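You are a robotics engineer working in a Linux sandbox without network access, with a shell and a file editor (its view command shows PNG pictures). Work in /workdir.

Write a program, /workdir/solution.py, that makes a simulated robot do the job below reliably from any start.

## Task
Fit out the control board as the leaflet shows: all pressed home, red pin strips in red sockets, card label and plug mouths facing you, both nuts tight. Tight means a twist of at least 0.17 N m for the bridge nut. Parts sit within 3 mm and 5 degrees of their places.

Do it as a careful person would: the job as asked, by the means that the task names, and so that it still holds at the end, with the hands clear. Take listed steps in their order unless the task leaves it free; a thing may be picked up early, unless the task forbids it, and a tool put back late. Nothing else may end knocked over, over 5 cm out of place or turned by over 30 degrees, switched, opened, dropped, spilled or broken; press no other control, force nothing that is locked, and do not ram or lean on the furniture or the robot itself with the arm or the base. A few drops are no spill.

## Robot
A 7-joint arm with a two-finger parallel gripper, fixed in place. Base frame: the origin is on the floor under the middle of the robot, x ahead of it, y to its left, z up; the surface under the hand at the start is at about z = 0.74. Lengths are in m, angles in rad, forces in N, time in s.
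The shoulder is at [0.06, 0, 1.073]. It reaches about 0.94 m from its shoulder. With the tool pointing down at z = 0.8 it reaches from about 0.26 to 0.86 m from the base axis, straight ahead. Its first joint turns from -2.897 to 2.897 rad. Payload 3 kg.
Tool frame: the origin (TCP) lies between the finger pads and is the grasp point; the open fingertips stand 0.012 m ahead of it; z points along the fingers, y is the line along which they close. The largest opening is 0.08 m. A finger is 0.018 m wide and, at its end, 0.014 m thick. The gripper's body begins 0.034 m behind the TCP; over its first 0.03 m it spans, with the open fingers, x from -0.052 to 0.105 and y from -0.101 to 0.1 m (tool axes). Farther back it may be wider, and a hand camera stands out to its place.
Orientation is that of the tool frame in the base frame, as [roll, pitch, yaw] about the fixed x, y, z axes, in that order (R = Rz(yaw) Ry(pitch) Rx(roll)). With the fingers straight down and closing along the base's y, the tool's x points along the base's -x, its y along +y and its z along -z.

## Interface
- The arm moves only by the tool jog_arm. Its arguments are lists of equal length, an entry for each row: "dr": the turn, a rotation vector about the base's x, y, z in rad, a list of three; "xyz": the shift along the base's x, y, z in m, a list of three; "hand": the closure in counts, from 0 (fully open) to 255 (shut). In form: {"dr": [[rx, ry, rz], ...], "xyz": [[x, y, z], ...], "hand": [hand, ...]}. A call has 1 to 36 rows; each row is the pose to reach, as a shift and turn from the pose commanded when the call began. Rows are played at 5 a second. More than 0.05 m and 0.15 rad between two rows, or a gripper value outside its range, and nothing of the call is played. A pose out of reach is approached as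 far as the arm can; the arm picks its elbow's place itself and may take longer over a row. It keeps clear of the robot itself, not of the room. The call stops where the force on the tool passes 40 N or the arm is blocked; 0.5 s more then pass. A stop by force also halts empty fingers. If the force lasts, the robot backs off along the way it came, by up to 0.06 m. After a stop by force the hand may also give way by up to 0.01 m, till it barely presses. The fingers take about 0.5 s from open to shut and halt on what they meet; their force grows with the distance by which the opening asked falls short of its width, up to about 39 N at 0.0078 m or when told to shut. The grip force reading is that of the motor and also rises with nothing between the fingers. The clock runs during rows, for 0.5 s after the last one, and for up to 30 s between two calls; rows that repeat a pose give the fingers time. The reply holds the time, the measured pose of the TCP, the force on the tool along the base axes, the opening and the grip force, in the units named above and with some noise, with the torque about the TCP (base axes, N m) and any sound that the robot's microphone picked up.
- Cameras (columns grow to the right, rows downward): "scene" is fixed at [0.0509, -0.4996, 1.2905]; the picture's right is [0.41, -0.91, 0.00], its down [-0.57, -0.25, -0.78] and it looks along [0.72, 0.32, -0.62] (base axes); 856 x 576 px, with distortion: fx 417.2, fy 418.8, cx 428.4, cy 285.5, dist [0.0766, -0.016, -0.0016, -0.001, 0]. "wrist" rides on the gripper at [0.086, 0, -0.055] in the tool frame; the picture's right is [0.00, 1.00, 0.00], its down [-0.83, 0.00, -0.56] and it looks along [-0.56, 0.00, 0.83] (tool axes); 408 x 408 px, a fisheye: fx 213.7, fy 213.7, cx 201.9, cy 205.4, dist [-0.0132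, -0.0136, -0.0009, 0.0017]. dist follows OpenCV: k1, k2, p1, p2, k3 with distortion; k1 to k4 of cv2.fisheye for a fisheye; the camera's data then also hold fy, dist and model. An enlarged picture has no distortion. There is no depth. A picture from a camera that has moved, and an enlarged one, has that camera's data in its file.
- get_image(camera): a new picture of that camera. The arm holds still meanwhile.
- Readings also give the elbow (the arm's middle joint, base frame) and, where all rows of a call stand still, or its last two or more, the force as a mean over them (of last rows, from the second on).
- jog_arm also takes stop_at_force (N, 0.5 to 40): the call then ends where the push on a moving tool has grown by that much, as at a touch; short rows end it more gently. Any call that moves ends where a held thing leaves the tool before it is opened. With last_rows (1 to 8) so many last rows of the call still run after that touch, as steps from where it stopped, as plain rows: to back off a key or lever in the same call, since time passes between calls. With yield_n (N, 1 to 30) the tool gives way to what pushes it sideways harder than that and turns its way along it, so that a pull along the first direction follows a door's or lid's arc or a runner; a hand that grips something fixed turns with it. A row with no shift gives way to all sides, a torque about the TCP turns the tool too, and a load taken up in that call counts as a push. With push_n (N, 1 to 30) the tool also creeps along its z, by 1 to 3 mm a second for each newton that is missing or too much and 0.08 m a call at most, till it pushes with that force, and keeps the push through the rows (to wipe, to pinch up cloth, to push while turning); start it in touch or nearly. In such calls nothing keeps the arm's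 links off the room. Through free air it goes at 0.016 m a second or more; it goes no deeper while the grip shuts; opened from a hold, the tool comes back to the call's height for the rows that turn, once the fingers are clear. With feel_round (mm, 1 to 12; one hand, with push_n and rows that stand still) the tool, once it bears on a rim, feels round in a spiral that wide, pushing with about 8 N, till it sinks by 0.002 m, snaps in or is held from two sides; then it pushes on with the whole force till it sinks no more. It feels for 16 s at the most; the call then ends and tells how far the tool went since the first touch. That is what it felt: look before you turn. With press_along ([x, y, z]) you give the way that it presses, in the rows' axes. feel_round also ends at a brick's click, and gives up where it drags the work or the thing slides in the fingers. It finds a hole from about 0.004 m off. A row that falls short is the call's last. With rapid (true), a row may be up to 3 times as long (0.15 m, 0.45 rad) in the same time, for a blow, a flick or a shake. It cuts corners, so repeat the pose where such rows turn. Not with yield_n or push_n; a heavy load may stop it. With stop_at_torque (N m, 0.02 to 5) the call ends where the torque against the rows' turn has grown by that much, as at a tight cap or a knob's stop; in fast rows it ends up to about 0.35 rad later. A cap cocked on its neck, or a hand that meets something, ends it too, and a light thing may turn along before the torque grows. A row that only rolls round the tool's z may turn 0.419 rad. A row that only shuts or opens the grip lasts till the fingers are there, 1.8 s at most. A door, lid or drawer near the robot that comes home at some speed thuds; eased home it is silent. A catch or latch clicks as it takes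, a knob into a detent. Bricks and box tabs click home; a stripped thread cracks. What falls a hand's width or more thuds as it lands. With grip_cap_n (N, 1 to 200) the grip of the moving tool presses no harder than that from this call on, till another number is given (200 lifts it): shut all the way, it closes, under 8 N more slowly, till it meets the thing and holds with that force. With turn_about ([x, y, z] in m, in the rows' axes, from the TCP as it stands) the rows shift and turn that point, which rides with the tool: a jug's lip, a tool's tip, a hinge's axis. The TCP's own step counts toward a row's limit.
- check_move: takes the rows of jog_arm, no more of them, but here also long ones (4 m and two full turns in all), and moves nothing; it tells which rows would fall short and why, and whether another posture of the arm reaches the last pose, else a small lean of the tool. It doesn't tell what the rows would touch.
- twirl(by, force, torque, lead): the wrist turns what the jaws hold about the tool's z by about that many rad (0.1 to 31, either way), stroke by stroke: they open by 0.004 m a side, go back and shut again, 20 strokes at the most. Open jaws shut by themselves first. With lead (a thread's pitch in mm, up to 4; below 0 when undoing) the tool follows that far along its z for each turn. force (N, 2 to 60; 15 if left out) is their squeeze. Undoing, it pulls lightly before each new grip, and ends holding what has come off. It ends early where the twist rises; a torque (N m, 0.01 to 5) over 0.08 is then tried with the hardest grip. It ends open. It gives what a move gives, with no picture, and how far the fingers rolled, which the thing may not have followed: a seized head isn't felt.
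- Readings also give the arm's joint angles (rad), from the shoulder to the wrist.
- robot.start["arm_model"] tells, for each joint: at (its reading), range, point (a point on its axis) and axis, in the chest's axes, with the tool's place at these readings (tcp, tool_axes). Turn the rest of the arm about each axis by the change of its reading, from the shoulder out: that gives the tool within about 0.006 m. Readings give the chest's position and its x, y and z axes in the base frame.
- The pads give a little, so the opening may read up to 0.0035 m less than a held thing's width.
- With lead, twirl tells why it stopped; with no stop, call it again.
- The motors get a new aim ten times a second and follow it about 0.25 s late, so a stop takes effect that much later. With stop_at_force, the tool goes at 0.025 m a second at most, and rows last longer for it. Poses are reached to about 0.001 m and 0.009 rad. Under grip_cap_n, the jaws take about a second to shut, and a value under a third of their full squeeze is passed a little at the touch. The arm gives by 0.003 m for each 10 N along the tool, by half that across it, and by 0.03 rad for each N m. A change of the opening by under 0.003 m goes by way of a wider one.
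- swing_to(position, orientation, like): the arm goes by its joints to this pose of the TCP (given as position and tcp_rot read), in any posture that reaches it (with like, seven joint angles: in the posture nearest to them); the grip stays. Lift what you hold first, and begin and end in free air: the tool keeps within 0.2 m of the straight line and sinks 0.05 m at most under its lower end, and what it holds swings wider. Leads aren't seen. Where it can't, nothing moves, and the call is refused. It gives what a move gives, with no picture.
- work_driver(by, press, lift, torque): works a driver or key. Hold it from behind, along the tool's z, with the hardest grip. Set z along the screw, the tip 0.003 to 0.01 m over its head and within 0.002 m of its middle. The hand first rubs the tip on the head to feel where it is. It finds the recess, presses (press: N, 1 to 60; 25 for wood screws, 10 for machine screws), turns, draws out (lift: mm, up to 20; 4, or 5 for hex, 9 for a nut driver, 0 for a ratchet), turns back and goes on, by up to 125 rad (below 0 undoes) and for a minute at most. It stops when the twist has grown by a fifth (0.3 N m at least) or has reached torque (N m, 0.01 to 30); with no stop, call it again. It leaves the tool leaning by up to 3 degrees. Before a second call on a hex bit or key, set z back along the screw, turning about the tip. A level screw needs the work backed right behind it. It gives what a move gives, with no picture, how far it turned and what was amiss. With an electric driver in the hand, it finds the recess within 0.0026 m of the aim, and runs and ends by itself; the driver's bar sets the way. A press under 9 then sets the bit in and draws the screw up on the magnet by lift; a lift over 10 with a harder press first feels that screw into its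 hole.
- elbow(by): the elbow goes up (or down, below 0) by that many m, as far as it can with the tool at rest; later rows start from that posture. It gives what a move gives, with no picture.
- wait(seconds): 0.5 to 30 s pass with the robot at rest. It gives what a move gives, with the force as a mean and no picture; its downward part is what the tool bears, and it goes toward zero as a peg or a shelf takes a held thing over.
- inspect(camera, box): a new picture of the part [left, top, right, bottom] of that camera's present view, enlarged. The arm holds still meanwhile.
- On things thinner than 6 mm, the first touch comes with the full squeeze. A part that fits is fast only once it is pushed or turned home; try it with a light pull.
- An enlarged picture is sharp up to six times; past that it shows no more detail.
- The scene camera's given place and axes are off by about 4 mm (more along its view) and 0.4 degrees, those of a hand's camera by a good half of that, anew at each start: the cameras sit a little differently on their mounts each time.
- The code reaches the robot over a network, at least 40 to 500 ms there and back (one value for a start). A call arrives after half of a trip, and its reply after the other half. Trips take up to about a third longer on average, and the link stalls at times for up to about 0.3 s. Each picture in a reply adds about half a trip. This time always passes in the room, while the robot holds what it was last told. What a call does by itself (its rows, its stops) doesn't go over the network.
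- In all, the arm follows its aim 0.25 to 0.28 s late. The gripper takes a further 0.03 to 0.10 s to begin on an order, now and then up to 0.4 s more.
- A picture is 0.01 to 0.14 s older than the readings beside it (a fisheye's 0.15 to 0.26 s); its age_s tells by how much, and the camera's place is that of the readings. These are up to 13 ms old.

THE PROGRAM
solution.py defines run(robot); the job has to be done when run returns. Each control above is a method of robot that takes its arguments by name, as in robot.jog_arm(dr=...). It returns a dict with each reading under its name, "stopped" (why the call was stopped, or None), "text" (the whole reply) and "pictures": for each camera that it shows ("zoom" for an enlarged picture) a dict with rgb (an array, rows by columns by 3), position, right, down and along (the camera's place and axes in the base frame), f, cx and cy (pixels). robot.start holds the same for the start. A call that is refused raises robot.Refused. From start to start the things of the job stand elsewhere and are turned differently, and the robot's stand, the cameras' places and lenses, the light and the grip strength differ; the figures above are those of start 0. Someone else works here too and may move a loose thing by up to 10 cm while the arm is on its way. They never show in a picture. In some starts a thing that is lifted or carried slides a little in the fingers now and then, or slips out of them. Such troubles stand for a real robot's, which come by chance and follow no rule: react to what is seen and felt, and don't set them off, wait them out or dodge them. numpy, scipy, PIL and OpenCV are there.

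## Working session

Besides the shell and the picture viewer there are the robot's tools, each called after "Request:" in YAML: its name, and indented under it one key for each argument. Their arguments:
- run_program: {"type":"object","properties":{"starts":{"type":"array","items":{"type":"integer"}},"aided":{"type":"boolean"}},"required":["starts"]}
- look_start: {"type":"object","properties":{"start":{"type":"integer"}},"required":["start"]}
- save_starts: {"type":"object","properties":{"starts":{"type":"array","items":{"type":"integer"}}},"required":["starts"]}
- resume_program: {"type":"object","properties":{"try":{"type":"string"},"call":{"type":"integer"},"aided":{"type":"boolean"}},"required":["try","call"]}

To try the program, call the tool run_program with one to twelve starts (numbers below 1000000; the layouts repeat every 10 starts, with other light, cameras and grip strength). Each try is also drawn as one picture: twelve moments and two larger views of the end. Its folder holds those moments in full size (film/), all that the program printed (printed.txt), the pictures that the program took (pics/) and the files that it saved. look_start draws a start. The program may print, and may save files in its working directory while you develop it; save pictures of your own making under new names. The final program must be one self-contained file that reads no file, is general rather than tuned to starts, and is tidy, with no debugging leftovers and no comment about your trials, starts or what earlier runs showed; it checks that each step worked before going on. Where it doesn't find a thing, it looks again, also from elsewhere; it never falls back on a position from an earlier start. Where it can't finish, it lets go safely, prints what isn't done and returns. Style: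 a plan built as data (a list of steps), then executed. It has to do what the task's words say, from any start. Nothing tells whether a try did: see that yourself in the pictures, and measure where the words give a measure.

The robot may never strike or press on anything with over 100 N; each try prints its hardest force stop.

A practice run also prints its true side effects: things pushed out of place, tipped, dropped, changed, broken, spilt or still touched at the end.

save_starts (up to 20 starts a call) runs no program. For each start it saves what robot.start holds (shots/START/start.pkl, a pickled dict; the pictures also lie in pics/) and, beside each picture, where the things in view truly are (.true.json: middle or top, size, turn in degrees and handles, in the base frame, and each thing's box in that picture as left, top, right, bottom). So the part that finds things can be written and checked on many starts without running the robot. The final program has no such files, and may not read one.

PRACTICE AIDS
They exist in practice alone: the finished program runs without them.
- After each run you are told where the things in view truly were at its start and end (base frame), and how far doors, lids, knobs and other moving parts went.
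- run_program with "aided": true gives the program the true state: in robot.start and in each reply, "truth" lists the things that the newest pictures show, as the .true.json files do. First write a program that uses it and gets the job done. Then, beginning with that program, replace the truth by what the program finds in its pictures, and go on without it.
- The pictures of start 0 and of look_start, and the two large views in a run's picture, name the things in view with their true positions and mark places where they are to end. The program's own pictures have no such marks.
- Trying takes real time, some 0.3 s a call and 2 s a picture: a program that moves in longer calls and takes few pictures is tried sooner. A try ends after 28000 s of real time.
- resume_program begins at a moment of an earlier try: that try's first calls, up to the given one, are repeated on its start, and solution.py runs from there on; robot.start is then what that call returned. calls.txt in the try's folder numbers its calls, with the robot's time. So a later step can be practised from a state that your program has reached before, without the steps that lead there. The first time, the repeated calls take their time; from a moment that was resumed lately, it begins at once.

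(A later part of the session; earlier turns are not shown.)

```bash
cd /workdir; cat src/60_plan.py
```

```text
# ---------------------------------------------------------------- choosing grips

CLEARANCE, RELEASE = 0.8 * MM, 3 * MM
JAW_ROOM = {5 * MM: 0, 3 * MM: 0.6, 1.8 * MM: 1.6}  # between each open pad and the thing, and what that costs
SAFE_COVER = 0.42   # the share of a thing that has to be between the pads lest an askew squeeze flip it away
EASY_FIT, EASY_TURN, EASY_CARRY, DARING = 3, 9.2, 6, 30  # what a move may cost


@lru_cache(None)
def profile(kind, axis):
    """A kind seen along one of its axes: a grid of points, and how far it extends each way at each of them."""
    corners, across = kind.shape.corners, np.arange(3) != axis
    lines = [spaced(a, b, kind.shape.step / 3) if keep else [0] for a, b, keep in zip(corners.min(0), corners.max(0), across)]
    points = np.stack(np.meshgrid(*lines), -1).reshape(-1, 3)
    lo, hi = np.full(len(points), np.inf), np.full(len(points), -np.inf)
    for solid in kind.solids:
        middle, half = (solid.lo + solid.hi) / 2, (solid.hi - solid.lo) / 2
        inside = (np.abs(points - middle) <= half)[:, across].all(1)
        depth = np.full(len(points), half[axis])
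        if solid.round and axis < 2:
            depth = np.sqrt(np.maximum(half[0] ** 2 - (points - middle)[:, 1 - axis] ** 2, 0))
        lo[inside] = np.minimum(lo, middle[axis] - depth)[inside]
        hi[inside] = np.maximum(hi, middle[axis] + depth)[inside]
    return points[hi > lo], lo[hi > lo], hi[hi > lo]


@dataclass
class Pinch:
    """How the pads meet a kind when the tool stands at G in the kind's frame."""
    G: np.ndarray
    area: float = 0.0           # of the smaller of the two contacts, in mm squared
    width: float = 0.0
    centre: np.ndarray = None   # of the contacts

    @classmethod
    def at(cls, kind, G):
        axis = np.abs(G[:3, 1]).argmax()
        points, lo, hi = profile(kind, axis)
        x, z = ((points - G[:3, 3]) @ G[:3, [0, 2]]).T
        outside = np.maximum(np.abs(x) - PAD.hi[0], np.maximum(z - PAD.hi[2], PAD.lo[2] - z))
        near, under = outside < 0.7 * MM, outside < 0
        if not under.any() or z.min() < PALM.hi[2] + 5 * MM:
            return cls(G)
        bottom, top = lo[near].min(), hi[near].max()
        touched = min(under & (hi > top - 0.6 * MM), under & (lo < bottom + 0.6 * MM), key=np.count_nonzero)
        if not touched.any() or top - bottom > WIDEST - 12 * MM:
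            return cls(G)
        G = G.copy()
        G[axis, 3] = (bottom + top) / 2
        return cls(G, np.count_nonzero(touched) * (kind.step / 3) ** 2, top - bottom, points[touched].mean(0))


def closing_along(axis, degrees):
    """The tool's attitude in a kind's frame when it closes along one of the kind's axes and is turned about it."""
    return np.roll(np.eye(3), axis - 1, 0) @ turn("y", degrees)


@lru_cache(None)
def pinches(kind, axis, degrees):
    """The fullest pinch at each offset along the pads."""
    R = closing_along(axis, degrees)
    extent = (kind.shape.corners - kind.shape.middle) @ R
    reach = min(extent[:, 0].max(), 0.06)
    found = []
    for offset in np.linspace(-1, 1, 9) * reach:
        depths = np.arange(extent[:, 2].min() + 3 * MM, extent[:, 2].max() + 6 * MM, MM) - FINGERTIP
        options = [Pinch.at(kind, pose(R, kind.shape.middle + R @ [offset, 0, depth])) for depth in depths]
        fullest = max(option.area for option in options)
        found += [option for option in options if option.area > 0.97 * fullest][:1]
    return found


@dataclass
class Move:
    """Take a thing, which has the pose start once the jaws have shut, and bring it to the pose goal."""
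    thing: Thing
    start: np.ndarray
    pinch: Pinch
    opening: float
    goal: np.ndarray
    way: str    # into its "socket", into a "holder", onto the "table", or by a "drag" or a "rake"
    cost: float = 0.0


def tilt_of(R):
    return degrees_between(R[:3, 2], -UP)


def levered(tool, share):
    """A leaning tool, leant further by a share of the stroke that prises a thing out."""
    return tool @ pose(turn("y", share * 16))


def safe_lean(kind, R, hinge):
    """How far a kind that stands in attitude R may lean about a level hinge and still drop back on its feet."""
    corners = (kind.shape.corners - kind.shape.middle) @ R.T
    feet = corners[corners[:, 2] < corners[:, 2].min() + MM]
    return 0.62 * np.degrees(np.arctan2(np.abs(feet @ np.cross(hinge, UP)).max(), -feet[0, 2]))


def breadth(thing, tool):
    """The opening that just spans a thing."""
    return 2 * np.abs(apply(inverse(tool) @ thing.T, thing.kind.shape.corners)[:, 1]).max()


def attitudes(thing, axes):
    """Ways to shut the jaws on a thing: its pose afterwards, the closing axis and the tool's turn about that."""
    spins = (0,)
    if thing.kind.round:
        spins = (heading(thing.T[2]) + 90,) if 30 < thing.tilt < 150 else range(0, 180, 15)
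    for spin, axis in itertools.product(spins, axes):
        T = thing.T @ pose(turn("z", spin))
        closing = T[:3, axis]
        if abs(closing[2]) * np.ptp(thing.kind.shape.corners[:, axis]) < MM and abs(closing[2]) < 0.45:
            T = turned(T, least_turn(closing, closing * [1, 1, 0]), thing.middle)
        for degrees in range(0, 360, 3):
            if abs(closing[2]) < 0.45 and tilt_of(T[:3, :3] @ closing_along(axis, degrees)) < 56:
                yield T, axis, degrees


def carrying(kind):
    """The cost of a grip that only has to carry the thing."""
    return lambda pinch: np.inf if pinch.area < 8 else (
        16 / np.sqrt(pinch.area) + 2 * norm(pinch.centre - kind.shape.middle) / kind.shape.radius)


def spare_place(world, chain, thing, start, G, opening):
    """A pose on the bare table for a thing that was taken up from the pose start, with the tool at G in its frame."""
    heights = world.heights(thing)
    for spot, yaw in itertools.product(world.free_spots(thing), (0, 180, 90, -90)):
        goal = resting(thing.kind, turn("z", yaw - yaw_of(start @ G)) @ start[:3, :3], spot)
        lift = max(CLEARANCE - hand_gap(goal @ G, heights, finger_points(0, opening)), 0)
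        clear = heights.gap(apply(goal, thing.kind.shape.cloud), heights.wide) > -2 * MM
        if clear and lift < 8 * MM and chain.reaches(goal @ G, heights):
            return shifted(goal, lift * UP)
    return None


class Planner:
    """Finds the next move that brings a thing nearer to its seat on the board."""

    def __init__(self, world, chain):
        self.world, self.chain = world, chain
        self.seat, self.reached, self.prospects, self.chosen = None, {}, {}, []

    def next_move(self, things, seat):
        """The simplest move for one of some like things; failing all, one that clears a neighbour away.

        A tactic that was chosen three times in a row comes last.
        """
        self.seat, self.reached, self.prospects = seat, {}, {}
        tactics = [(self.direct, EASY_FIT), (self.stand_up, EASY_TURN), (self.restage, EASY_CARRY), (self.drag, EASY_CARRY),
                   (self.direct, DARING), (self.stand_up, DARING), (self.restage, DARING), (self.prise, DARING),
                   (self.snatch, DARING)]
        for tactic, limit in sorted(tactics, key=lambda tactic: self.chosen[-3:] == [tactic] * 3):
            for thing in things:
                fitting = self.world.caught(thing) == (tactic == self.prise)
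                if fitting and (move := tactic(thing, self.world.heights(thing), limit)):
                    self.chosen.append((tactic, limit))
                    return move
        for other in sorted(self.world.loose, key=lambda other: norm(other.middle - things[0].middle)):
            if other not in things and norm(other.middle - things[0].middle) < other.kind.shape.radius + 0.07:
                if move := self.restage(other, self.world.heights(other), DARING, onward=False):
                    return move
        return None

    def reaches(self, T, heights):
        if self.chain.spare(T) < 0:
            return False
        key = (np.round(T[:3, :3] * 10).astype(int).tobytes(), np.round(T[:3, 3] / 0.02).astype(int).tobytes())
        if key not in self.reached:
            self.reached[key] = self.chain.reaches(T, heights) and self.chain.posture(shifted(T, 0.05 * UP)) is not None
        return self.reached[key]

    def promising(self, kind, T, heights):
        """Whether there is an easy move for a thing that was set down so."""
        thing = Thing(kind, pose(settled(kind, T), T[:3, 3]), True)
        key = np.round(thing.T * 500).astype(int).tobytes()
        if key not in self.prospects:
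            self.prospects[key] = self.direct(thing, heights, EASY_FIT) or self.stand_up(thing, heights, EASY_TURN)
        return self.prospects[key]

    def options(self, thing, heights, axes, goals, worth):
        """Grips that seem to leave room for the hand, each with its goals, the cheapest first."""
        options, shape = [], thing.kind.shape
        for (T, axis, degrees), flip in itertools.product(attitudes(thing, axes), (0, 180)):
            G = pose(closing_along(axis, degrees) @ turn("z", flip), shape.middle)
            if self.chain.spare(T @ G) > -shape.radius and heights.gap(apply(T @ G, BODY_POINTS)) > -shape.radius:
                cost, ends = tilt_of(T @ G) / 25, sorted(goals(T, G), key=lambda end: end[0])
                options += [(cost + ends[0][0] + worth(pinch), cost, T, pinch.G @ pose(turn("z", flip)), pinch.width, ends)
                            for pinch in pinches(thing.kind, axis, degrees) if ends]
        return sorted(options, key=lambda option: option[0])

    def search(self, thing, heights, limit, way, axes, goals, worth, look_ahead=False):
        """The cheapest move to one of goals(T, G), which are (cost, pose); worth(pinch) is a grip's cost."""
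        kind, best = thing.kind, None
        clearance = CLEARANCE if thing.tilt > 45 else 2 * CLEARANCE
        for least, base, T, G, width, ends in self.options(thing, heights, axes, goals, worth):
            if least > limit - 0.2 * bool(best):
                break
            span = breadth(thing, T @ G)
            if span > WIDEST - 10 * MM:
                continue
            gaps = {room: hand_gap(T @ G, heights, finger_points(width, span + 2 * room)) for room in JAW_ROOM}
            room = next(room for room in JAW_ROOM if min(gaps[room], clearance) > min(max(gaps.values()), clearance) - 0.3 * MM)
            G = inverse(T) @ shifted(T @ G, max(clearance - gaps[room], 0) * UP)
            base += JAW_ROOM[room]
            if base + ends[0][0] + worth(Pinch.at(kind, G)) > limit or not self.reaches(T @ G, heights):
                continue
            for extra, goal in ends:
                gap = hand_gap(goal @ G, heights, finger_points(width, width + 2 * RELEASE))
                pinch = Pinch.at(kind, inverse(goal) @ shifted(goal @ G, max(CLEARANCE - gap, 0) * UP))
                if (base + extra + worth(pinch) < limit and self.reaches(goal @ pinch.G, heights)
                        and hand_gap(T @ pinch.G, heights, finger_points(pinch.width, span + 2 * room)) > CLEARANCE / 2
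                        and (not look_ahead or self.promising(kind, goal, heights))):
                    limit = base + extra + worth(pinch)
                    best = Move(thing, T, pinch, span + 2 * room, goal, way, limit)
                    break
        return best

    def direct(self, thing, heights, limit):
        """Straight into the socket, with a full grip across the thing's depth."""
        kind = thing.kind
        seats = [self.seat @ pose(turn("z", spin)) for spin in range(0, 360, 30 if kind.round else 360 if kind.handed else 180)]
        length = np.ptp(kind.shape.corners[:, 0])
        fullest = min(pinches(kind, 1, 180), key=lambda pinch: abs(pinch.G[0, 3])).area

        def goals(_, G):
            return [(tilt_of(G) / 10, seat) for seat in seats if tilt_of(G) < (1 if kind in (NUT, BRIDGE) else 25)]

        def worth(pinch):
            if pinch.area < 0.4 * fullest or abs(pinch.centre[0]) > 0.17 * length:
                return np.inf
            return 4 * max(1 - pinch.area / fullest, 0) + 13 * abs(pinch.centre[0]) / length

        return self.search(thing, heights, limit, "socket", [1], goals, worth) if thing.tilt < 60 else None

    def stand_up(self, thing, heights, limit):
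        """Turn a lying thing over: onto its feet, into a holder in a tray, or at least part of the way."""
        if thing.tilt < 45:
            return None
        kind, spots = thing.kind, list(itertools.islice(self.world.free_spots(thing), 2))
        holding = bool(kind.holders) and thing.tilt < 135
        seats = [shifted(T, -depth * UP) @ pose(turn("z", spin)) for T, depth in self.world.holders(kind) for spin in (0, 180)
                 if heights.at(apply(T, kind.shape.corners * [1, 1, 0])).max() < T[2, 3] + 1.5 * MM]
        downs = [down for down in kind.downs if degrees_between(down, -UP) < (1 if holding else thing.tilt - 40)]

        def goals(T, G):
            closing, found = T[:3, :3] @ G[:3, 1], []
            level = least_turn(closing, closing * [1, 1, 0]) @ T[:3, :3]
            for down in [level @ down for down in downs if abs(down @ G[:3, 1]) < 0.1 and level[2] @ down < 0.8]:
                R, hinge = least_turn(down, -UP) @ level, unit(np.cross(down, -UP))
                for lean in np.arange(0, 10 if holding else safe_lean(kind, R, hinge), 3):
                    leaning = rotmat(-np.radians(lean) * hinge) @ R
                    tool = leaning @ G[:3, :3]
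                    cost = lean / 4 + tilt_of(tool) / 25 + degrees_between(R[:, 2], UP) / 90
                    if tilt_of(tool) > (42 if tool[2, 0] < 0 else 55):
                        continue
                    if holding:
                        found += [(cost, seat @ pose(R.T @ leaning)) for seat in seats]
                    else:
                        found += [(cost + abs(yaw) / 200 + k, resting(kind, turn("z", yaw - yaw_of(tool)) @ leaning, spot))
                                  for k, spot in enumerate(spots) for yaw in (0, 45, -45, 90, -90)]
            return found

        return self.search(thing, heights, limit, "holder" if holding else "table", range(3), goals, carrying(kind), holding)

    def restage(self, thing, heights, limit, onward=True, suits=lambda tool: True):
        """Lay a thing on the bare table, the thin card on a perch; if it is to go onward, where it can be taken the right way."""
        kind, spots = thing.kind, itertools.islice(self.world.free_spots(thing), 3)
        if kind.holders and thing.tilt < 45:
            return None
        if kind is CARD:
            spots = self.world.perches()
        stages = [(k, resting(kind, turn("z", yaw) @ settled(kind, thing.T), spot))
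                  for k, spot in enumerate(spots) for yaw in range(0, 360, 30)]
        stages = [(k, T) for k, T in stages if heights.gap(apply(T, kind.shape.cloud), heights.far) > -13 * MM
                  and inset_in(self.world.table, apply(T, kind.shape.corners)).min() > 0.06]

        def goals(T, G):
            return [(k / 2 + abs(wrapped(yaw_of(stage @ G))) / 200, stage) for k, stage in stages] if suits(T @ G) else []

        look_ahead = onward and (thing.tilt < 45 or limit < DARING)
        return self.search(thing, heights, limit, "table", range(3), goals, carrying(kind), look_ahead)

    def prise(self, thing, heights, limit):
        """Restage a thing that is caught in a tray, with the hand leaning till its heel can hold that tray down."""
        def suits(tool):
            heel = apply(tool, HEEL)
            return (tool[2, 0] > np.sin(np.radians(49)) and self.world.floor(heel) > self.world.level
                    and heights.at(heel, heights.wide) < self.world.level + 16 * MM and self.reaches(levered(tool, 1), heights))

        return self.restage(thing, heights, limit, False, suits)

    def snatch(self, thing, heights, limit):
        """Take a thing that is nearly out of reach any way at all and lay it on the bare table, or else rake it nearer."""
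        cloud, outward = apply(thing.T, thing.kind.shape.cloud), unit((thing.middle - self.chain.points[0]) * [1, 1, 0])

        def grip(lean_x, lean_y, yaw, *offset):
            T = pose(rotmat(np.radians([lean_x, lean_y, 0])) @ downward(yaw), thing.middle) @ pose(p=np.array(offset) * MM)
            local = apply(inverse(T), cloud)
            between = (np.abs(local[:, 0]) < PAD.hi[0]) & (local[:, 2] > PAD.lo[2]) & (local[:, 2] < PAD.hi[2])
            return T, between, local[between, 1], breadth(thing, T) + 6 * MM

        def cost(values):
            T, between, across, opening = grip(*values)
            fingers, body = apply(T, finger_points(0, opening)[::3]), apply(T, BODY_POINTS)
            sunk = np.r_[heights.at(fingers, heights.near) - fingers[:, 2], heights.at(body, heights.wide) - body[:, 2]]
            beyond = -values[4] * MM * T[:3, 1] @ outward > 6 * MM
            faults = (np.clip(sunk / MM + 1.5, 0, 3).sum() / 10 + max(-self.chain.spare(T), 0) / MM
                      + max(opening - WIDEST, 0) / MM + 50 * max((0.2 if beyond else SAFE_COVER) - between.mean(), 0))
            if faults or not self.reaches(T, heights):
                return limit + 1 + faults
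            askew = np.degrees(np.arccos(min(np.abs(T[:3, 1] @ thing.T[:3, :3]).max(), 1)))
            return (2 / between.mean() + askew / 10 + abs(across.mean()) / (10 * MM) + 6 * abs(T[2, 1])
                    + 3 * ramp(self.chain.spare(T), 6 * MM, 0))

        bounds = [(-55, 55), (-55, 55), (-180, 180), (-14, 14), (-30, 30), (-20, 8)]
        best = differential_evolution(cost, bounds, strategy="rand1bin", maxiter=110, popsize=11, recombination=0.9, tol=0, polish=False)
        if best.fun > limit:
            return None
        tool, between, across, opening = grip(*best.x)
        if between.mean() < SAFE_COVER:
            return self.rake(thing, heights, tool, opening, -np.sign(across.mean()) * unit(tool[:3, 1] * [1, 1, 0]))
        start = shifted(thing.T, -across.mean() * tool[:3, 1])
        pinch = Pinch(inverse(start) @ tool, between.sum(), np.ptp(across))
        goal = spare_place(self.world, self.chain, thing, start, pinch.G, opening)
        return None if goal is None else Move(thing, start, pinch, opening, goal, "table", max(best.fun, EASY_CARRY))

    def rake(self, thing, heights, tool, opening, inward):
        """Draw a thing along with the inside of one open finger, veering toward the fingertip so that it stays on the pad."""
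        cloud, fingers, tipward = apply(thing.T, thing.kind.shape.cloud), finger_points(opening), unit(tool[:3, 2] * [1, 1, 0])
        for length, veer in itertools.product((33, 24, 15), (0.2, 0.1, 0, -0.2, -0.4)):
            way = np.outer(np.arange(3, length + 1, 3) * MM, unit(inward + veer * tipward))
            if (all(hand_gap(shifted(tool, shift), heights, fingers) > 0 for shift in way)
                    and heights.gap(cloud + way[:, None], heights.near).min() > -MM):
                return Move(thing, thing.T, Pinch(inverse(thing.T) @ tool), opening, shifted(thing.T, way[-1]), "rake")
        return None

    def drag(self, thing, heights, limit):
        """Slide a flat thing under the shut fingertips to where the jaws fit round it."""
        cloud, tips = apply(thing.T, thing.kind.shape.cloud), finger_points(0)
        if np.ptp(cloud[:, 2]) > 9 * MM:
            return None
        over = np.r_[thing.middle[:2], cloud[:, 2].max() + FINGERTIP]
        tools = [pose(downward(yaw), over) @ pose(p=(x * MM, y * MM, 0))
                 for x, y in sorted(itertools.product((0, -3.5, 3.5, -7, 7), (0, -6, 6, -12, 12)), key=lambda at: np.hypot(*at))
                 for yaw in sorted(range(-180, 180, 15), key=abs)]
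        tools = [T for T in tools if hand_gap(T, heights, tips) > 2 * MM and self.reaches(T, heights)]
        ring = np.array([radius * MM * bearing(a) for radius in range(12, 40, 3) for a in range(0, 360, 10)])
        ways = [np.outer(np.arange(3, length + 1, 3) * MM, bearing(a)) for length in (12, 21, 30, 45, 60) for a in range(0, 360, 15)]
        ways = [way for way in ways if heights.gap(cloud + way[:, None]).min() > -MM
                and heights.gap(cloud + way[-1], heights.near) > -MM]
        ways.sort(key=lambda way: np.mean(heights.at(thing.middle + way[-1] + ring) > thing.middle[2]) + norm(way[-1]))
        for way in ways[:40:2] if tools else ():
            tool = next((T for T in tools if all(hand_gap(shifted(T, shift), heights, tips) > 2 * MM for shift in way[::-2])), None)
            goal = shifted(thing.T, way[-1])
            if tool is not None and self.restage(Thing(thing.kind, goal, True), heights, limit - 0.5):
                return Move(thing, thing.T, Pinch(inverse(thing.T) @ tool), 0, goal, "drag")
        return None
```

```bash
cd /workdir; cat src/45_world.py src/55_look.py
```

```text
# ---------------------------------------------------------------- what stands where

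MAP_CORNER, MAP_SIZE, TALL = np.array([0.1, -0.85]), (1050, 1700), 3.0


class Heights:
    """A map, by the mm, of how high things rise; walls and shelves beyond the table count as tall."""

    def __init__(self, table, level, things):
        self.map = np.full(MAP_SIZE, TALL, np.float32)
        self.map[:int((table[:, 0].min() + 0.1 - MAP_CORNER[0]) / MM)] = level
        middle = table.mean(0)
        cv2.fillConvexPoly(self.map, self.cells(table + 0.02 * unit(middle - table))[:, ::-1], level)
        slabs = [slab for thing in things for slab in self.slabs(thing)]
        for top, corners in sorted(slabs, key=lambda slab: slab[0]):
            cv2.fillConvexPoly(self.map, cv2.convexHull(self.cells(corners, 16)[:, ::-1]), float(top), shift=4)

    @staticmethod
    def slabs(thing):
        """A thing's solids, sliced so that each slice has a nearly level top."""
        doubt = 0 if thing.exact else 2 * MM
        for solid in thing.kind.solids:
            corners, size = solid.corners, solid.hi - solid.lo
            rise = np.abs(thing.T[2, :3])
            axis = np.argmax(np.where(rise < 0.98, size * rise, 0))
            cuts = np.linspace(solid.lo[axis], solid.hi[axis], int(size[axis] * rise[axis] * (rise[axis] < 0.98) / (3 * MM)) + 2)
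            for a, b in zip(cuts, cuts[1:]):
                piece = corners.copy()
                piece[:, axis] = np.clip(piece[:, axis], a, b)
                piece = apply(thing.T, piece)
                yield piece[:, 2].max() + doubt, piece + doubt * unit(piece - piece.mean(0))

    @staticmethod
    def cells(points, fine=1):
        return np.round((points[..., :2] - MAP_CORNER) * (fine / MM)).astype(np.int32)

    def at(self, points, grown=None):
        i, j = np.moveaxis(self.cells(points), -1, 0)
        return (self.map if grown is None else grown)[np.clip(i, 0, MAP_SIZE[0] - 1), np.clip(j, 0, MAP_SIZE[1] - 1)]

    def grown(self, mm):
        return cv2.dilate(self.map, np.ones((2 * mm + 1,) * 2, np.uint8))

    @cached_property
    def near(self):
        return self.grown(1)

    @cached_property
    def wide(self):
        return self.grown(4) + 1.5 * MM

    @cached_property
    def far(self):
        return self.grown(16) + 12 * MM

    def gap(self, points, grown=None):
        """How far the points could all sink before one touches."""
        return (points[..., 2] - self.at(points, grown)).min(-1)


class World:
    def __init__(self):
        self.table, self.level = rectangle(200, 1100, -750, 750)[:, :2], 0.74
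        self.fixtures, self.loose, self.fitted = {}, [], []
        self.snags = []     # points where something was found caught in its tray
        self.maps = {}

    @property
    def things(self):
        return [*self.fixtures.values(), *self.fitted, *self.loose]

    def place(self, kind, T, exact=False):
        """Note where a fixture stands; what has been fitted goes with the board."""
        if kind is BOARD:
            for thing in self.fitted:
                thing.T = T @ inverse(self.fixtures[BOARD].T) @ thing.T
        self.fixtures[kind] = Thing(kind, T, exact)

    def heights(self, *without):
        things = [thing for thing in self.things if thing not in without]
        key = b"".join(thing.T.tobytes() + bytes(int(thing.exact)) for thing in things)
        if key not in self.maps:
            self.maps = dict(list(self.maps.items())[-1:] + [(key, Heights(self.table, self.level, things))])
        return self.maps[key]

    def screens(self, point, *without):
        """The solids of other things that stand near enough to a point to hide some of it."""
        screens = []
        for thing in self.things:
            lo, hi = thing.kind.shape.core
            local = apply(inverse(thing.T), point)
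            near = norm(np.maximum(np.maximum(lo - local, local - hi), 0)) < (0.3 if thing.kind is LEAFLET else 0.06)
            if near.any() and thing not in without:
                screens.append((thing.T, lo[near], hi[near]))
        return screens

    def floor(self, point):
        """The height of the table, tray or board under a point."""
        for thing in self.fixtures.values():
            base, local = thing.kind.solids[0], apply(inverse(thing.T), point)
            if thing.kind is not LEAFLET and (local > base.lo)[:2].all() and (local < base.hi)[:2].all():
                return thing.T[2, 3] + base.hi[2]
        return self.level

    def rested(self, kind, T):
        """A pose made to lie truly flat, if it nearly does so on an even floor."""
        middle, heights = apply(T, kind.shape.middle), self.heights(*self.loose)
        flat = resting(kind, settled(kind, T), np.r_[middle[:2], self.floor(middle)])
        alone = heights.gap(apply(flat, kind.shape.cloud), heights.near) > -0.5 * MM
        near = norm(apply(flat, kind.shape.middle) - middle) < 2 * MM and degrees_apart(flat, T) < (20 if alone else 5)
        return flat if near else T

    def caught(self, thing):
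        return any(norm((thing.middle - snag)[:2]) < 25 * MM for snag in self.snags)

    def holders(self, kind):
        """Poses of a kind with its tips at the mouths of its holders, and how deep each holder is."""
        return [(self.fixtures[owner].T @ pose(p=np.array([x, y, top]) * MM), min(top - TRAY_FLOOR, kind.tongue) * MM)
                for owner, (x, y, _, _, top) in kind.holders]

    def perches(self):
        """The tops of the plugs' holders, where a flat thing lies with its edges free."""
        return [apply(self.fixtures[FITTINGS_TRAY].T, np.array([x, y, top]) * MM) for x, y, _, _, top in PLUG_HOLDERS]

    def identify(self, kinds, point, views, *without):
        """Each plausible kind's best match near a point, the best first."""
        patches, screens = [Patch(view, point) for view in views], self.screens(point, *without)
        floor, heights = self.floor(point), self.heights(*self.loose)
        hued = [kind for kind in kinds if kind not in COLOURLESS
                and max(patch.area(kind.solids[0].colour) for patch in patches) > 12]
        matches = []
        for group in (hued, [kind for kind in kinds if kind in COLOURLESS]):
            rated = [(kind, guesses(kind, patches, floor, 3)) for kind in group]
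            for kind, found in rated:
                held = [shifted(T, -depth * UP) for T, depth in self.holders(kind)]
                starts = [T for T in held if norm(apply(T, kind.shape.middle) - point) < 20 * MM]
                starts += [T for T, score in found if score > 0.55 * max(score for _, found in rated for _, score in found)]
                if starts:
                    matches.append((kind, best_match(kind, starts, views, screens,
                                                     lambda T: len(views) * likelihood(kind, T, heights, floor))))
            if any(m.good and m.colour > 0.7 for _, m in matches):
                break
        return sorted(matches, key=lambda found: -found[1].score * found[1].edges)

    def free_spots(self, *without, avoid=()):
        """Places on the bare table within easy reach, the roomiest first."""
        heights, step = self.heights(*without), 10
        free = (heights.wide[::step, ::step] < self.level + 2 * MM).astype(np.uint8)
        for point in avoid:
            cv2.circle(free, (heights.cells(point)[::-1] // step).tolist(), 3, 0, -1)
        cells = np.stack(np.meshgrid(*map(np.arange, free.shape), indexing="ij"), -1) * step * MM + MAP_CORNER
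        room = np.minimum(cv2.distanceTransform(free, cv2.DIST_L2, 5) * step * MM, 0.13)
        worth = room - 0.25 * np.abs(norm(cells) - 0.5) - 0.05 * np.abs(cells[..., 1])
        worth[(inset_in(self.table, cells) < 0.08) | (room < 0.04) | (norm(cells) > 0.72)] = -1
        while worth.max() > -1:
            spot = cells.reshape(-1, 2)[worth.argmax()]
            worth[norm(cells - spot) < 0.12] = -1
            yield np.r_[spot, self.level]


def settled(kind, R):
    """The nearest attitude in which a kind lies still on a table."""
    downs = kind.downs @ R[:3, :3].T
    return least_turn(downs[downs[:, 2].argmin()], -UP) @ R[:3, :3]


def resting(kind, R, spot):
    middle = R @ kind.shape.middle
    return pose(R, spot - [middle[0], middle[1], (kind.shape.corners @ R[2]).min()])


def likelihood(kind, T, heights, floor):
    """A bonus for standing upright, less what speaks against a pose that floats or is sunk in the ground."""
    points = apply(T, kind.shape.corners)
    floating = heights.gap(apply(T, kind.shape.cloud), heights.near) - 2 * MM
    sunk = floor - points[:, 2].min() - 2 * MM
    return 12 * (T[2, 2] > 0.999) - 15 * np.clip(max(floating, sunk) / MM, 0, 4)


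def overlap(a, b):
    """Whether two things would take up much the same room."""
    for one, other in ((a, b), (b, a)):
        inner = 0.6 * one.kind.shape.skin + 0.4 * one.kind.shape.middle
        local, (lo, hi) = apply(inverse(other.T) @ one.T, inner)[:, None], other.kind.shape.core
        if ((local > lo) & (local < hi)).all(2).any(1).mean() > 0.15:
            return True
    return False


# ---------------------------------------------------------------- looking round

KIT = [BLUE_DRIVER] * 4 + [GOLD_DRIVER] * 2 + FUSES + [PLUG] * 3 + [STICK, CARD, RADIO, RELAY, NUT, NUT]
SURVEY_HEIGHT, TILE = 0.36, 0.23
CALIBRATION_STOPS = [  # the hand's yaw and pitch; the azimuth, slant and length of the line of sight
    (0, 0, 50, 36, 0.25), (0, 0, -50, 36, 0.25), (0, 25, 0, 15, 0.16), (0, 0, 0, 44, 0.19),
    (90, 0, 45, 32, 0.22), (160, 20, 160, 15, 0.25), (-90, 0, -45, 32, 0.22)]


@dataclass(eq=False)
class Place:
    """A point that is to be seen closely from several sides."""
    point: np.ndarray
    views: list = field(default_factory=list)
    wanted: int = 2
    radius: float = 32 * MM


def merged(points, reach=19 * MM):
    """One point for each huddle of points."""
    huddles = []
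    for point in points:
        near = next((huddle for huddle in huddles if norm((np.mean(huddle, 0) - point)[:2]) < reach), None)
        if near is None:
            huddles.append([point])
        else:
            near.append(point)
    return [np.mean(huddle, 0) for huddle in huddles]


class Lookout:
    """Keeps the world in step with what the wrist camera shows."""

    def __init__(self, arm):
        self.arm, self.world, self.camera = arm, arm.world, arm.camera
        self.surveys, self.calibrated = 0, False

    def missing(self):
        kinds = KIT + [BRIDGE]
        for thing in self.world.loose + self.world.fitted:
            kinds.remove(thing.kind)
        return kinds

    def aimed(self, R, point, azimuth, slant, distance):
        """The tool's pose for a line of sight that falls on a point, slanting from the vertical toward an azimuth."""
        sight = np.sin(np.radians(slant)) * bearing(azimuth) - np.cos(np.radians(slant)) * UP
        return pose(R, point - distance * sight - R @ self.camera.mount[:3, 3])

    def roomy(self, T):
        heights = self.world.heights()
        return heights.gap(apply(T, self.arm.outline()), heights.far) > 10 * MM and self.arm.chain.reaches(T, heights)

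    def sweep(self):
        """Wide views and enlarged tiles of the whole table, each time from somewhat elsewhere."""
        offset = np.array([(0, 0), (0.07, 0.07), (0.03, -0.07)][self.surveys % 3])
        self.surveys += 1
        wide, tiles, side = [], [], np.sign(self.arm.T[1, 3] + 1e-9)
        for x, rows, way in ((0.40, (0.39, 0.62), side), (0.62, (0.85,), -side)):
            for y in way * TILE * np.array([2, 0, -2]):
                stop = offset + (x, 0.9 * y)
                stops = [pose(downward(0), (*(stop * min(0.745 / norm(stop), 1) * (1, share)), self.world.level + SURVEY_HEIGHT))
                         for share in (1, 0.9, 0.8, 0.7, 0.6)]
                self.arm.travel(next(filter(self.roomy, stops), stops[-1]))
                wide.append(self.arm.wide_view())
                tiles += [self.arm.close_view(np.array([row, y + k * TILE / 2, self.world.level]), 0.56 * TILE)
                          for row in rows for k in SIDES]
        return wide, tiles

    def feel_level(self, tiles):
        """Learn the table's height by a light touch where it is bare."""
        arm, world = self.arm, self.world
        avoid = [point for view in tiles for point, _ in strays(view, world.things, world.table, world.level)]
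        spot = next(world.free_spots(avoid=avoid), None)
        if spot is None:
            raise Trouble("no bare spot on the table")
        arm.asked = 0
        arm.travel(pose(downward(0), spot + (FINGERTIP + 12 * MM) * UP))
        if not arm.jog(arm.plumb(shifted(arm.aim, -25 * MM * UP), MM), stop_at_force=3):
            raise Trouble("the table isn't where it seems to be")
        arm.play(arm.plumb(shifted(arm.aim, -2 * MM * UP), 0.7 * MM))
        world.level = arm.T[2, 3] - FINGERTIP
        arm.rise(0.05)
        arm.asked = WIDEST

    def calibrate(self):
        """Learn the camera's mounting errors from views of the board from all round."""
        board, views = self.world.fixtures[BOARD], []
        board.T[2, 3] = self.world.level
        for yaw, pitch, azimuth, slant, distance in CALIBRATION_STOPS:
            stops = (self.aimed(downward(yaw, pitch), board.T[:3, 3], azimuth, slant, distance + more) for more in (0, 0.05, 0.1))
            stop = next(filter(self.roomy, stops), None)
            if stop is not None:
                self.arm.travel(stop)
                views += [self.arm.close_view(apply(board.T, [0.055 * k, 0, 0.015]), 0.045) for k in SIDES]
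        for spreads in (2 * ROUGH, 1.4 * ROUGH, ROUGH, FINE):
            board.T = fit_camera(self.camera, BOARD.shape, board.T, views, spreads)
        self.calibrated = board.exact = match(BOARD.shape, board.T, views).edges > 0.7
        if not board.exact:
            raise Trouble("the camera's views of the board don't agree")

    @staticmethod
    def has_moved(fixture, T, tiles):
        """Whether a fixture is rather at a new pose than at its old one."""
        shape = fixture.kind.shape
        if norm(apply(T, shape.corners) - apply(fixture.T, shape.corners)).max() < 2.5 * MM:
            return False
        return match(shape, T, tiles).score > match(shape, fit(shape, fixture.T, tiles, FINE[:3], ON_TABLE), tiles).score

    def refit_fixtures(self, wide, tiles):
        """Find the board, trays and leaflet, or follow them where they are still about in place."""
        world = self.world
        plan = colour_plan(wide + tiles, world.level + 10 * MM)
        if not self.calibrated:
            world.table = table_outline(plan)
        for kind, seen in find_fixtures(plan, world.table, wide, tiles, world.level).items():
            known = world.fixtures.get(kind)
            if not seen and not known:
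                raise Trouble(f"the {kind.name} isn't in sight")
            if seen and (not known or self.has_moved(known, seen.T, tiles)):
                world.place(kind, seen.T)
        world.place(LEAFLET_FOOT, foot_of(world.fixtures[LEAFLET], world.level).T)
        if not self.calibrated:
            self.feel_level(tiles)
            self.calibrate()
            for view in wide + tiles:
                view.correct()
        elif not world.fixtures[BOARD].exact:
            world.place(BOARD, fit(BOARD.shape, world.fixtures[BOARD].T, tiles, ROUGH, ON_TABLE))
            self.examine(world.fixtures[BOARD])
        for kind in (DRIVER_TRAY, FITTINGS_TRAY, LEAFLET):
            T = world.fixtures[kind].T
            T = shifted(T, (world.level + 7 * MM * (kind is LEAFLET) - T[2, 3]) * UP)
            world.place(kind, fit(kind.shape, T, tiles, ROUGH, ON_TABLE), exact=True)

    def survey(self, hints=()):
        """Look over the whole table, closely at the hinted points, and bring the list of loose things up to date."""
        world = self.world
        self.arm.asked = WIDEST
        wide, tiles = self.sweep()
        if not world.fixtures:
            self.camera.cast = colour_cast(tiles)
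        self.refit_fixtures(wide, tiles)
        world.loose = [thing for thing in world.loose if self.still_there(thing, tiles)]
        if BRIDGE in self.missing():
            found = find_bridge(tiles, world.things, world.level)
            if found:
                world.loose.append(Thing(BRIDGE, found.T))
        tried = []
        while set(self.missing()) - {BRIDGE}:
            points = [point for view in tiles for point, _ in strays(view, world.things, world.table, world.level)]
            points = [np.r_[point[:2], world.floor(point) + 9 * MM] for point in points]
            points = [apply(T, kind.shape.middle - depth * UP) for kind in (CARD, STICK) if kind in self.missing()
                      for T, depth in world.holders(kind)] + [*hints, *points]
            points = merged([point for point in points if all(norm((point - other)[:2]) > 10 * MM for other in tried)])
            if not points:
                break
            tried += points
            places = [Place(point) for point in points]
            self.take_stock(places)
            tiles += [view for place in places for view in place.views]
        for tray_thing in (world.fixtures[DRIVER_TRAY], world.fixtures[FITTINGS_TRAY]):
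            tray_thing.T = fit(tray_thing.kind.shape, tray_thing.T, tiles, FINE[:3], ON_TABLE)

    def still_there(self, thing, tiles):
        showing = [view for view in tiles if view.inside(thing.middle)]
        matches = [match(thing.kind.shape, thing.T, [view], self.world.screens(thing.middle, thing)) for view in showing]
        return any(m.edges > 0.3 and m.colour > 0.5 for m in matches)

    def serves(self, T, place, heights):
        """Whether the camera would see a place well from there, and from a new side."""
        eye = T @ self.camera.mount
        sight = place.point - eye[:3, 3]
        if not (0.15 < norm(sight) < 0.3 and 20 < degrees_between(sight, -UP) < 50):
            return False
        if degrees_between(sight, eye[:3, 2]) > 38 or (sight @ T[:3, 2]) < -sight @ T[:3, 0]:
            return False
        if any(degrees_between(sight, place.point - view.eye) < 36 for view in place.views):
            return False
        return heights.gap(place.point - np.outer(np.arange(12, 150, 3) * MM, unit(sight))) > 4 * MM

    def vantage(self, place, places, heights):
        """A pose from which to see a place and as many of the others as may be, and the places that it serves."""
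        here = self.arm.T
        for pitch, distance in ((0, 0.215), (-20, 0.24), (-35, 0.28), (20, 0.26)):
            stops = []
            for yaw in (yaw_of(here), 0, 60, -60, 120, -120, 180):
                for aside, slant in itertools.product((-60, -35, 0, 35, 60), (28, 40, 48)):
                    T = self.aimed(downward(yaw, pitch), place.point, yaw + aside, slant, distance)
                    if self.serves(T, place, heights):
                        served = [other for other in places if self.serves(T, other, heights)]
                        effort = 3 * norm((T - here)[:3, 3]) + degrees_apart(T, here) / 45 + abs(wrapped(yaw)) / 200
                        stops.append((effort - len(served) + abs(slant - 42) / 20, T, served))
            for _, T, served in sorted(stops, key=lambda stop: stop[0]):
                if self.roomy(T):
                    return T, served
        return None, []

    def look_at(self, places, *without):
        """Give each place its close views, sharing the stops."""
        heights = self.world.heights(*without)
        while places := [place for place in places if len(place.views) < place.wanted]:
            first = min(places, key=lambda place: norm(place.point - self.arm.T[:3, 3]))
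            stop, served = self.vantage(first, places, heights)
            if stop is None:
                first.wanted = len(first.views)
                continue
            self.arm.travel(stop)
            for place in served:
                place.views.append(self.arm.close_view(place.point, place.radius))

    def examine(self, thing):
        """Fix the pose of the bridge or the board by close views of both its ends."""
        shape = thing.kind.shape
        places = [Place(apply(thing.T, [0.075 * side, 0, 0.012]), radius=0.05) for side in SIDES]
        self.look_at(places, thing)
        views = [view for place in places for view in place.views]
        screens = [screen for place in places for screen in self.world.screens(place.point, thing)]
        give = ON_TABLE if thing.kind is BOARD else FREE
        T = polished(shape, fit(shape, thing.T, views, 1.5 * ROUGH, give, screens=screens), views, screens, give)
        if match(shape, T, views, screens).edges < 0.68:
            if thing in self.world.loose:
                self.world.loose.remove(thing)
            raise Trouble(f"the {thing.kind.name} isn't where it was")
        if thing.kind is BOARD:
            self.world.place(BOARD, T, exact=True)
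        else:
            thing.T, thing.exact, thing.views = T, True, views

    def sits_right(self, thing):
        """Whether a thing that was just let go shows in its place; a doubtful first view is followed by two more."""
        shape, screens = thing.kind.shape, self.world.screens(thing.middle, thing)
        place = Place(thing.middle, radius=min(shape.radius + 12 * MM, 0.06))
        if norm(self.arm.T[:3, 3] - place.point) < 0.08:
            place.views.append(self.arm.close_view(place.point, place.radius))
        for place.wanted, give in ((1, SEATED), (3, FREE)):
            self.look_at([place], thing)
            loose, tight = (match(shape, fit(shape, thing.T, place.views, np.r_[ROUGH[3:], FINE], play, screens=screens),
                                  place.views, screens) for play in (give, SQUARE))
            best = tight if tight.edges > 0.8 and tight.score > 0.95 * loose.score else loose
            if best.fair and degrees_apart(best.T, thing.T) < 3 and norm(apply(best.T, shape.middle) - thing.middle) < 2 * MM:
                return True
        return False

    def take_stock(self, places):
        """Look closely at places and add what lies there to the loose things; doubtful ones get more views."""
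        world, found = self.world, []
        for last in (False, False, True):
            self.look_at(places)
            doubtful = []
            for place in places:
                if len(place.views) < 2 or any(norm(thing.middle - place.point) < 12 * MM for _, thing in found):
                    continue
                matches = world.identify(set(self.missing()) - {BRIDGE}, place.point, place.views)
                if not matches or not matches[0][1].fair:
                    continue
                kind, best = matches[0]
                if best.good or last and best.edges > 0.6 and best.lead > 10:
                    found.append((best, Thing(kind, world.rested(kind, best.T), True, place.views)))
                else:
                    place.point, place.wanted = apply(best.T, kind.shape.middle), len(place.views) + 1
                    doubtful.append(place)
            places = doubtful
        for _, thing in sorted(found, key=lambda item: -item[0].score / item[0].views):
            if thing.kind in self.missing() and not any(overlap(thing, other) for other in world.loose + world.fitted):
                world.loose.append(thing)
```

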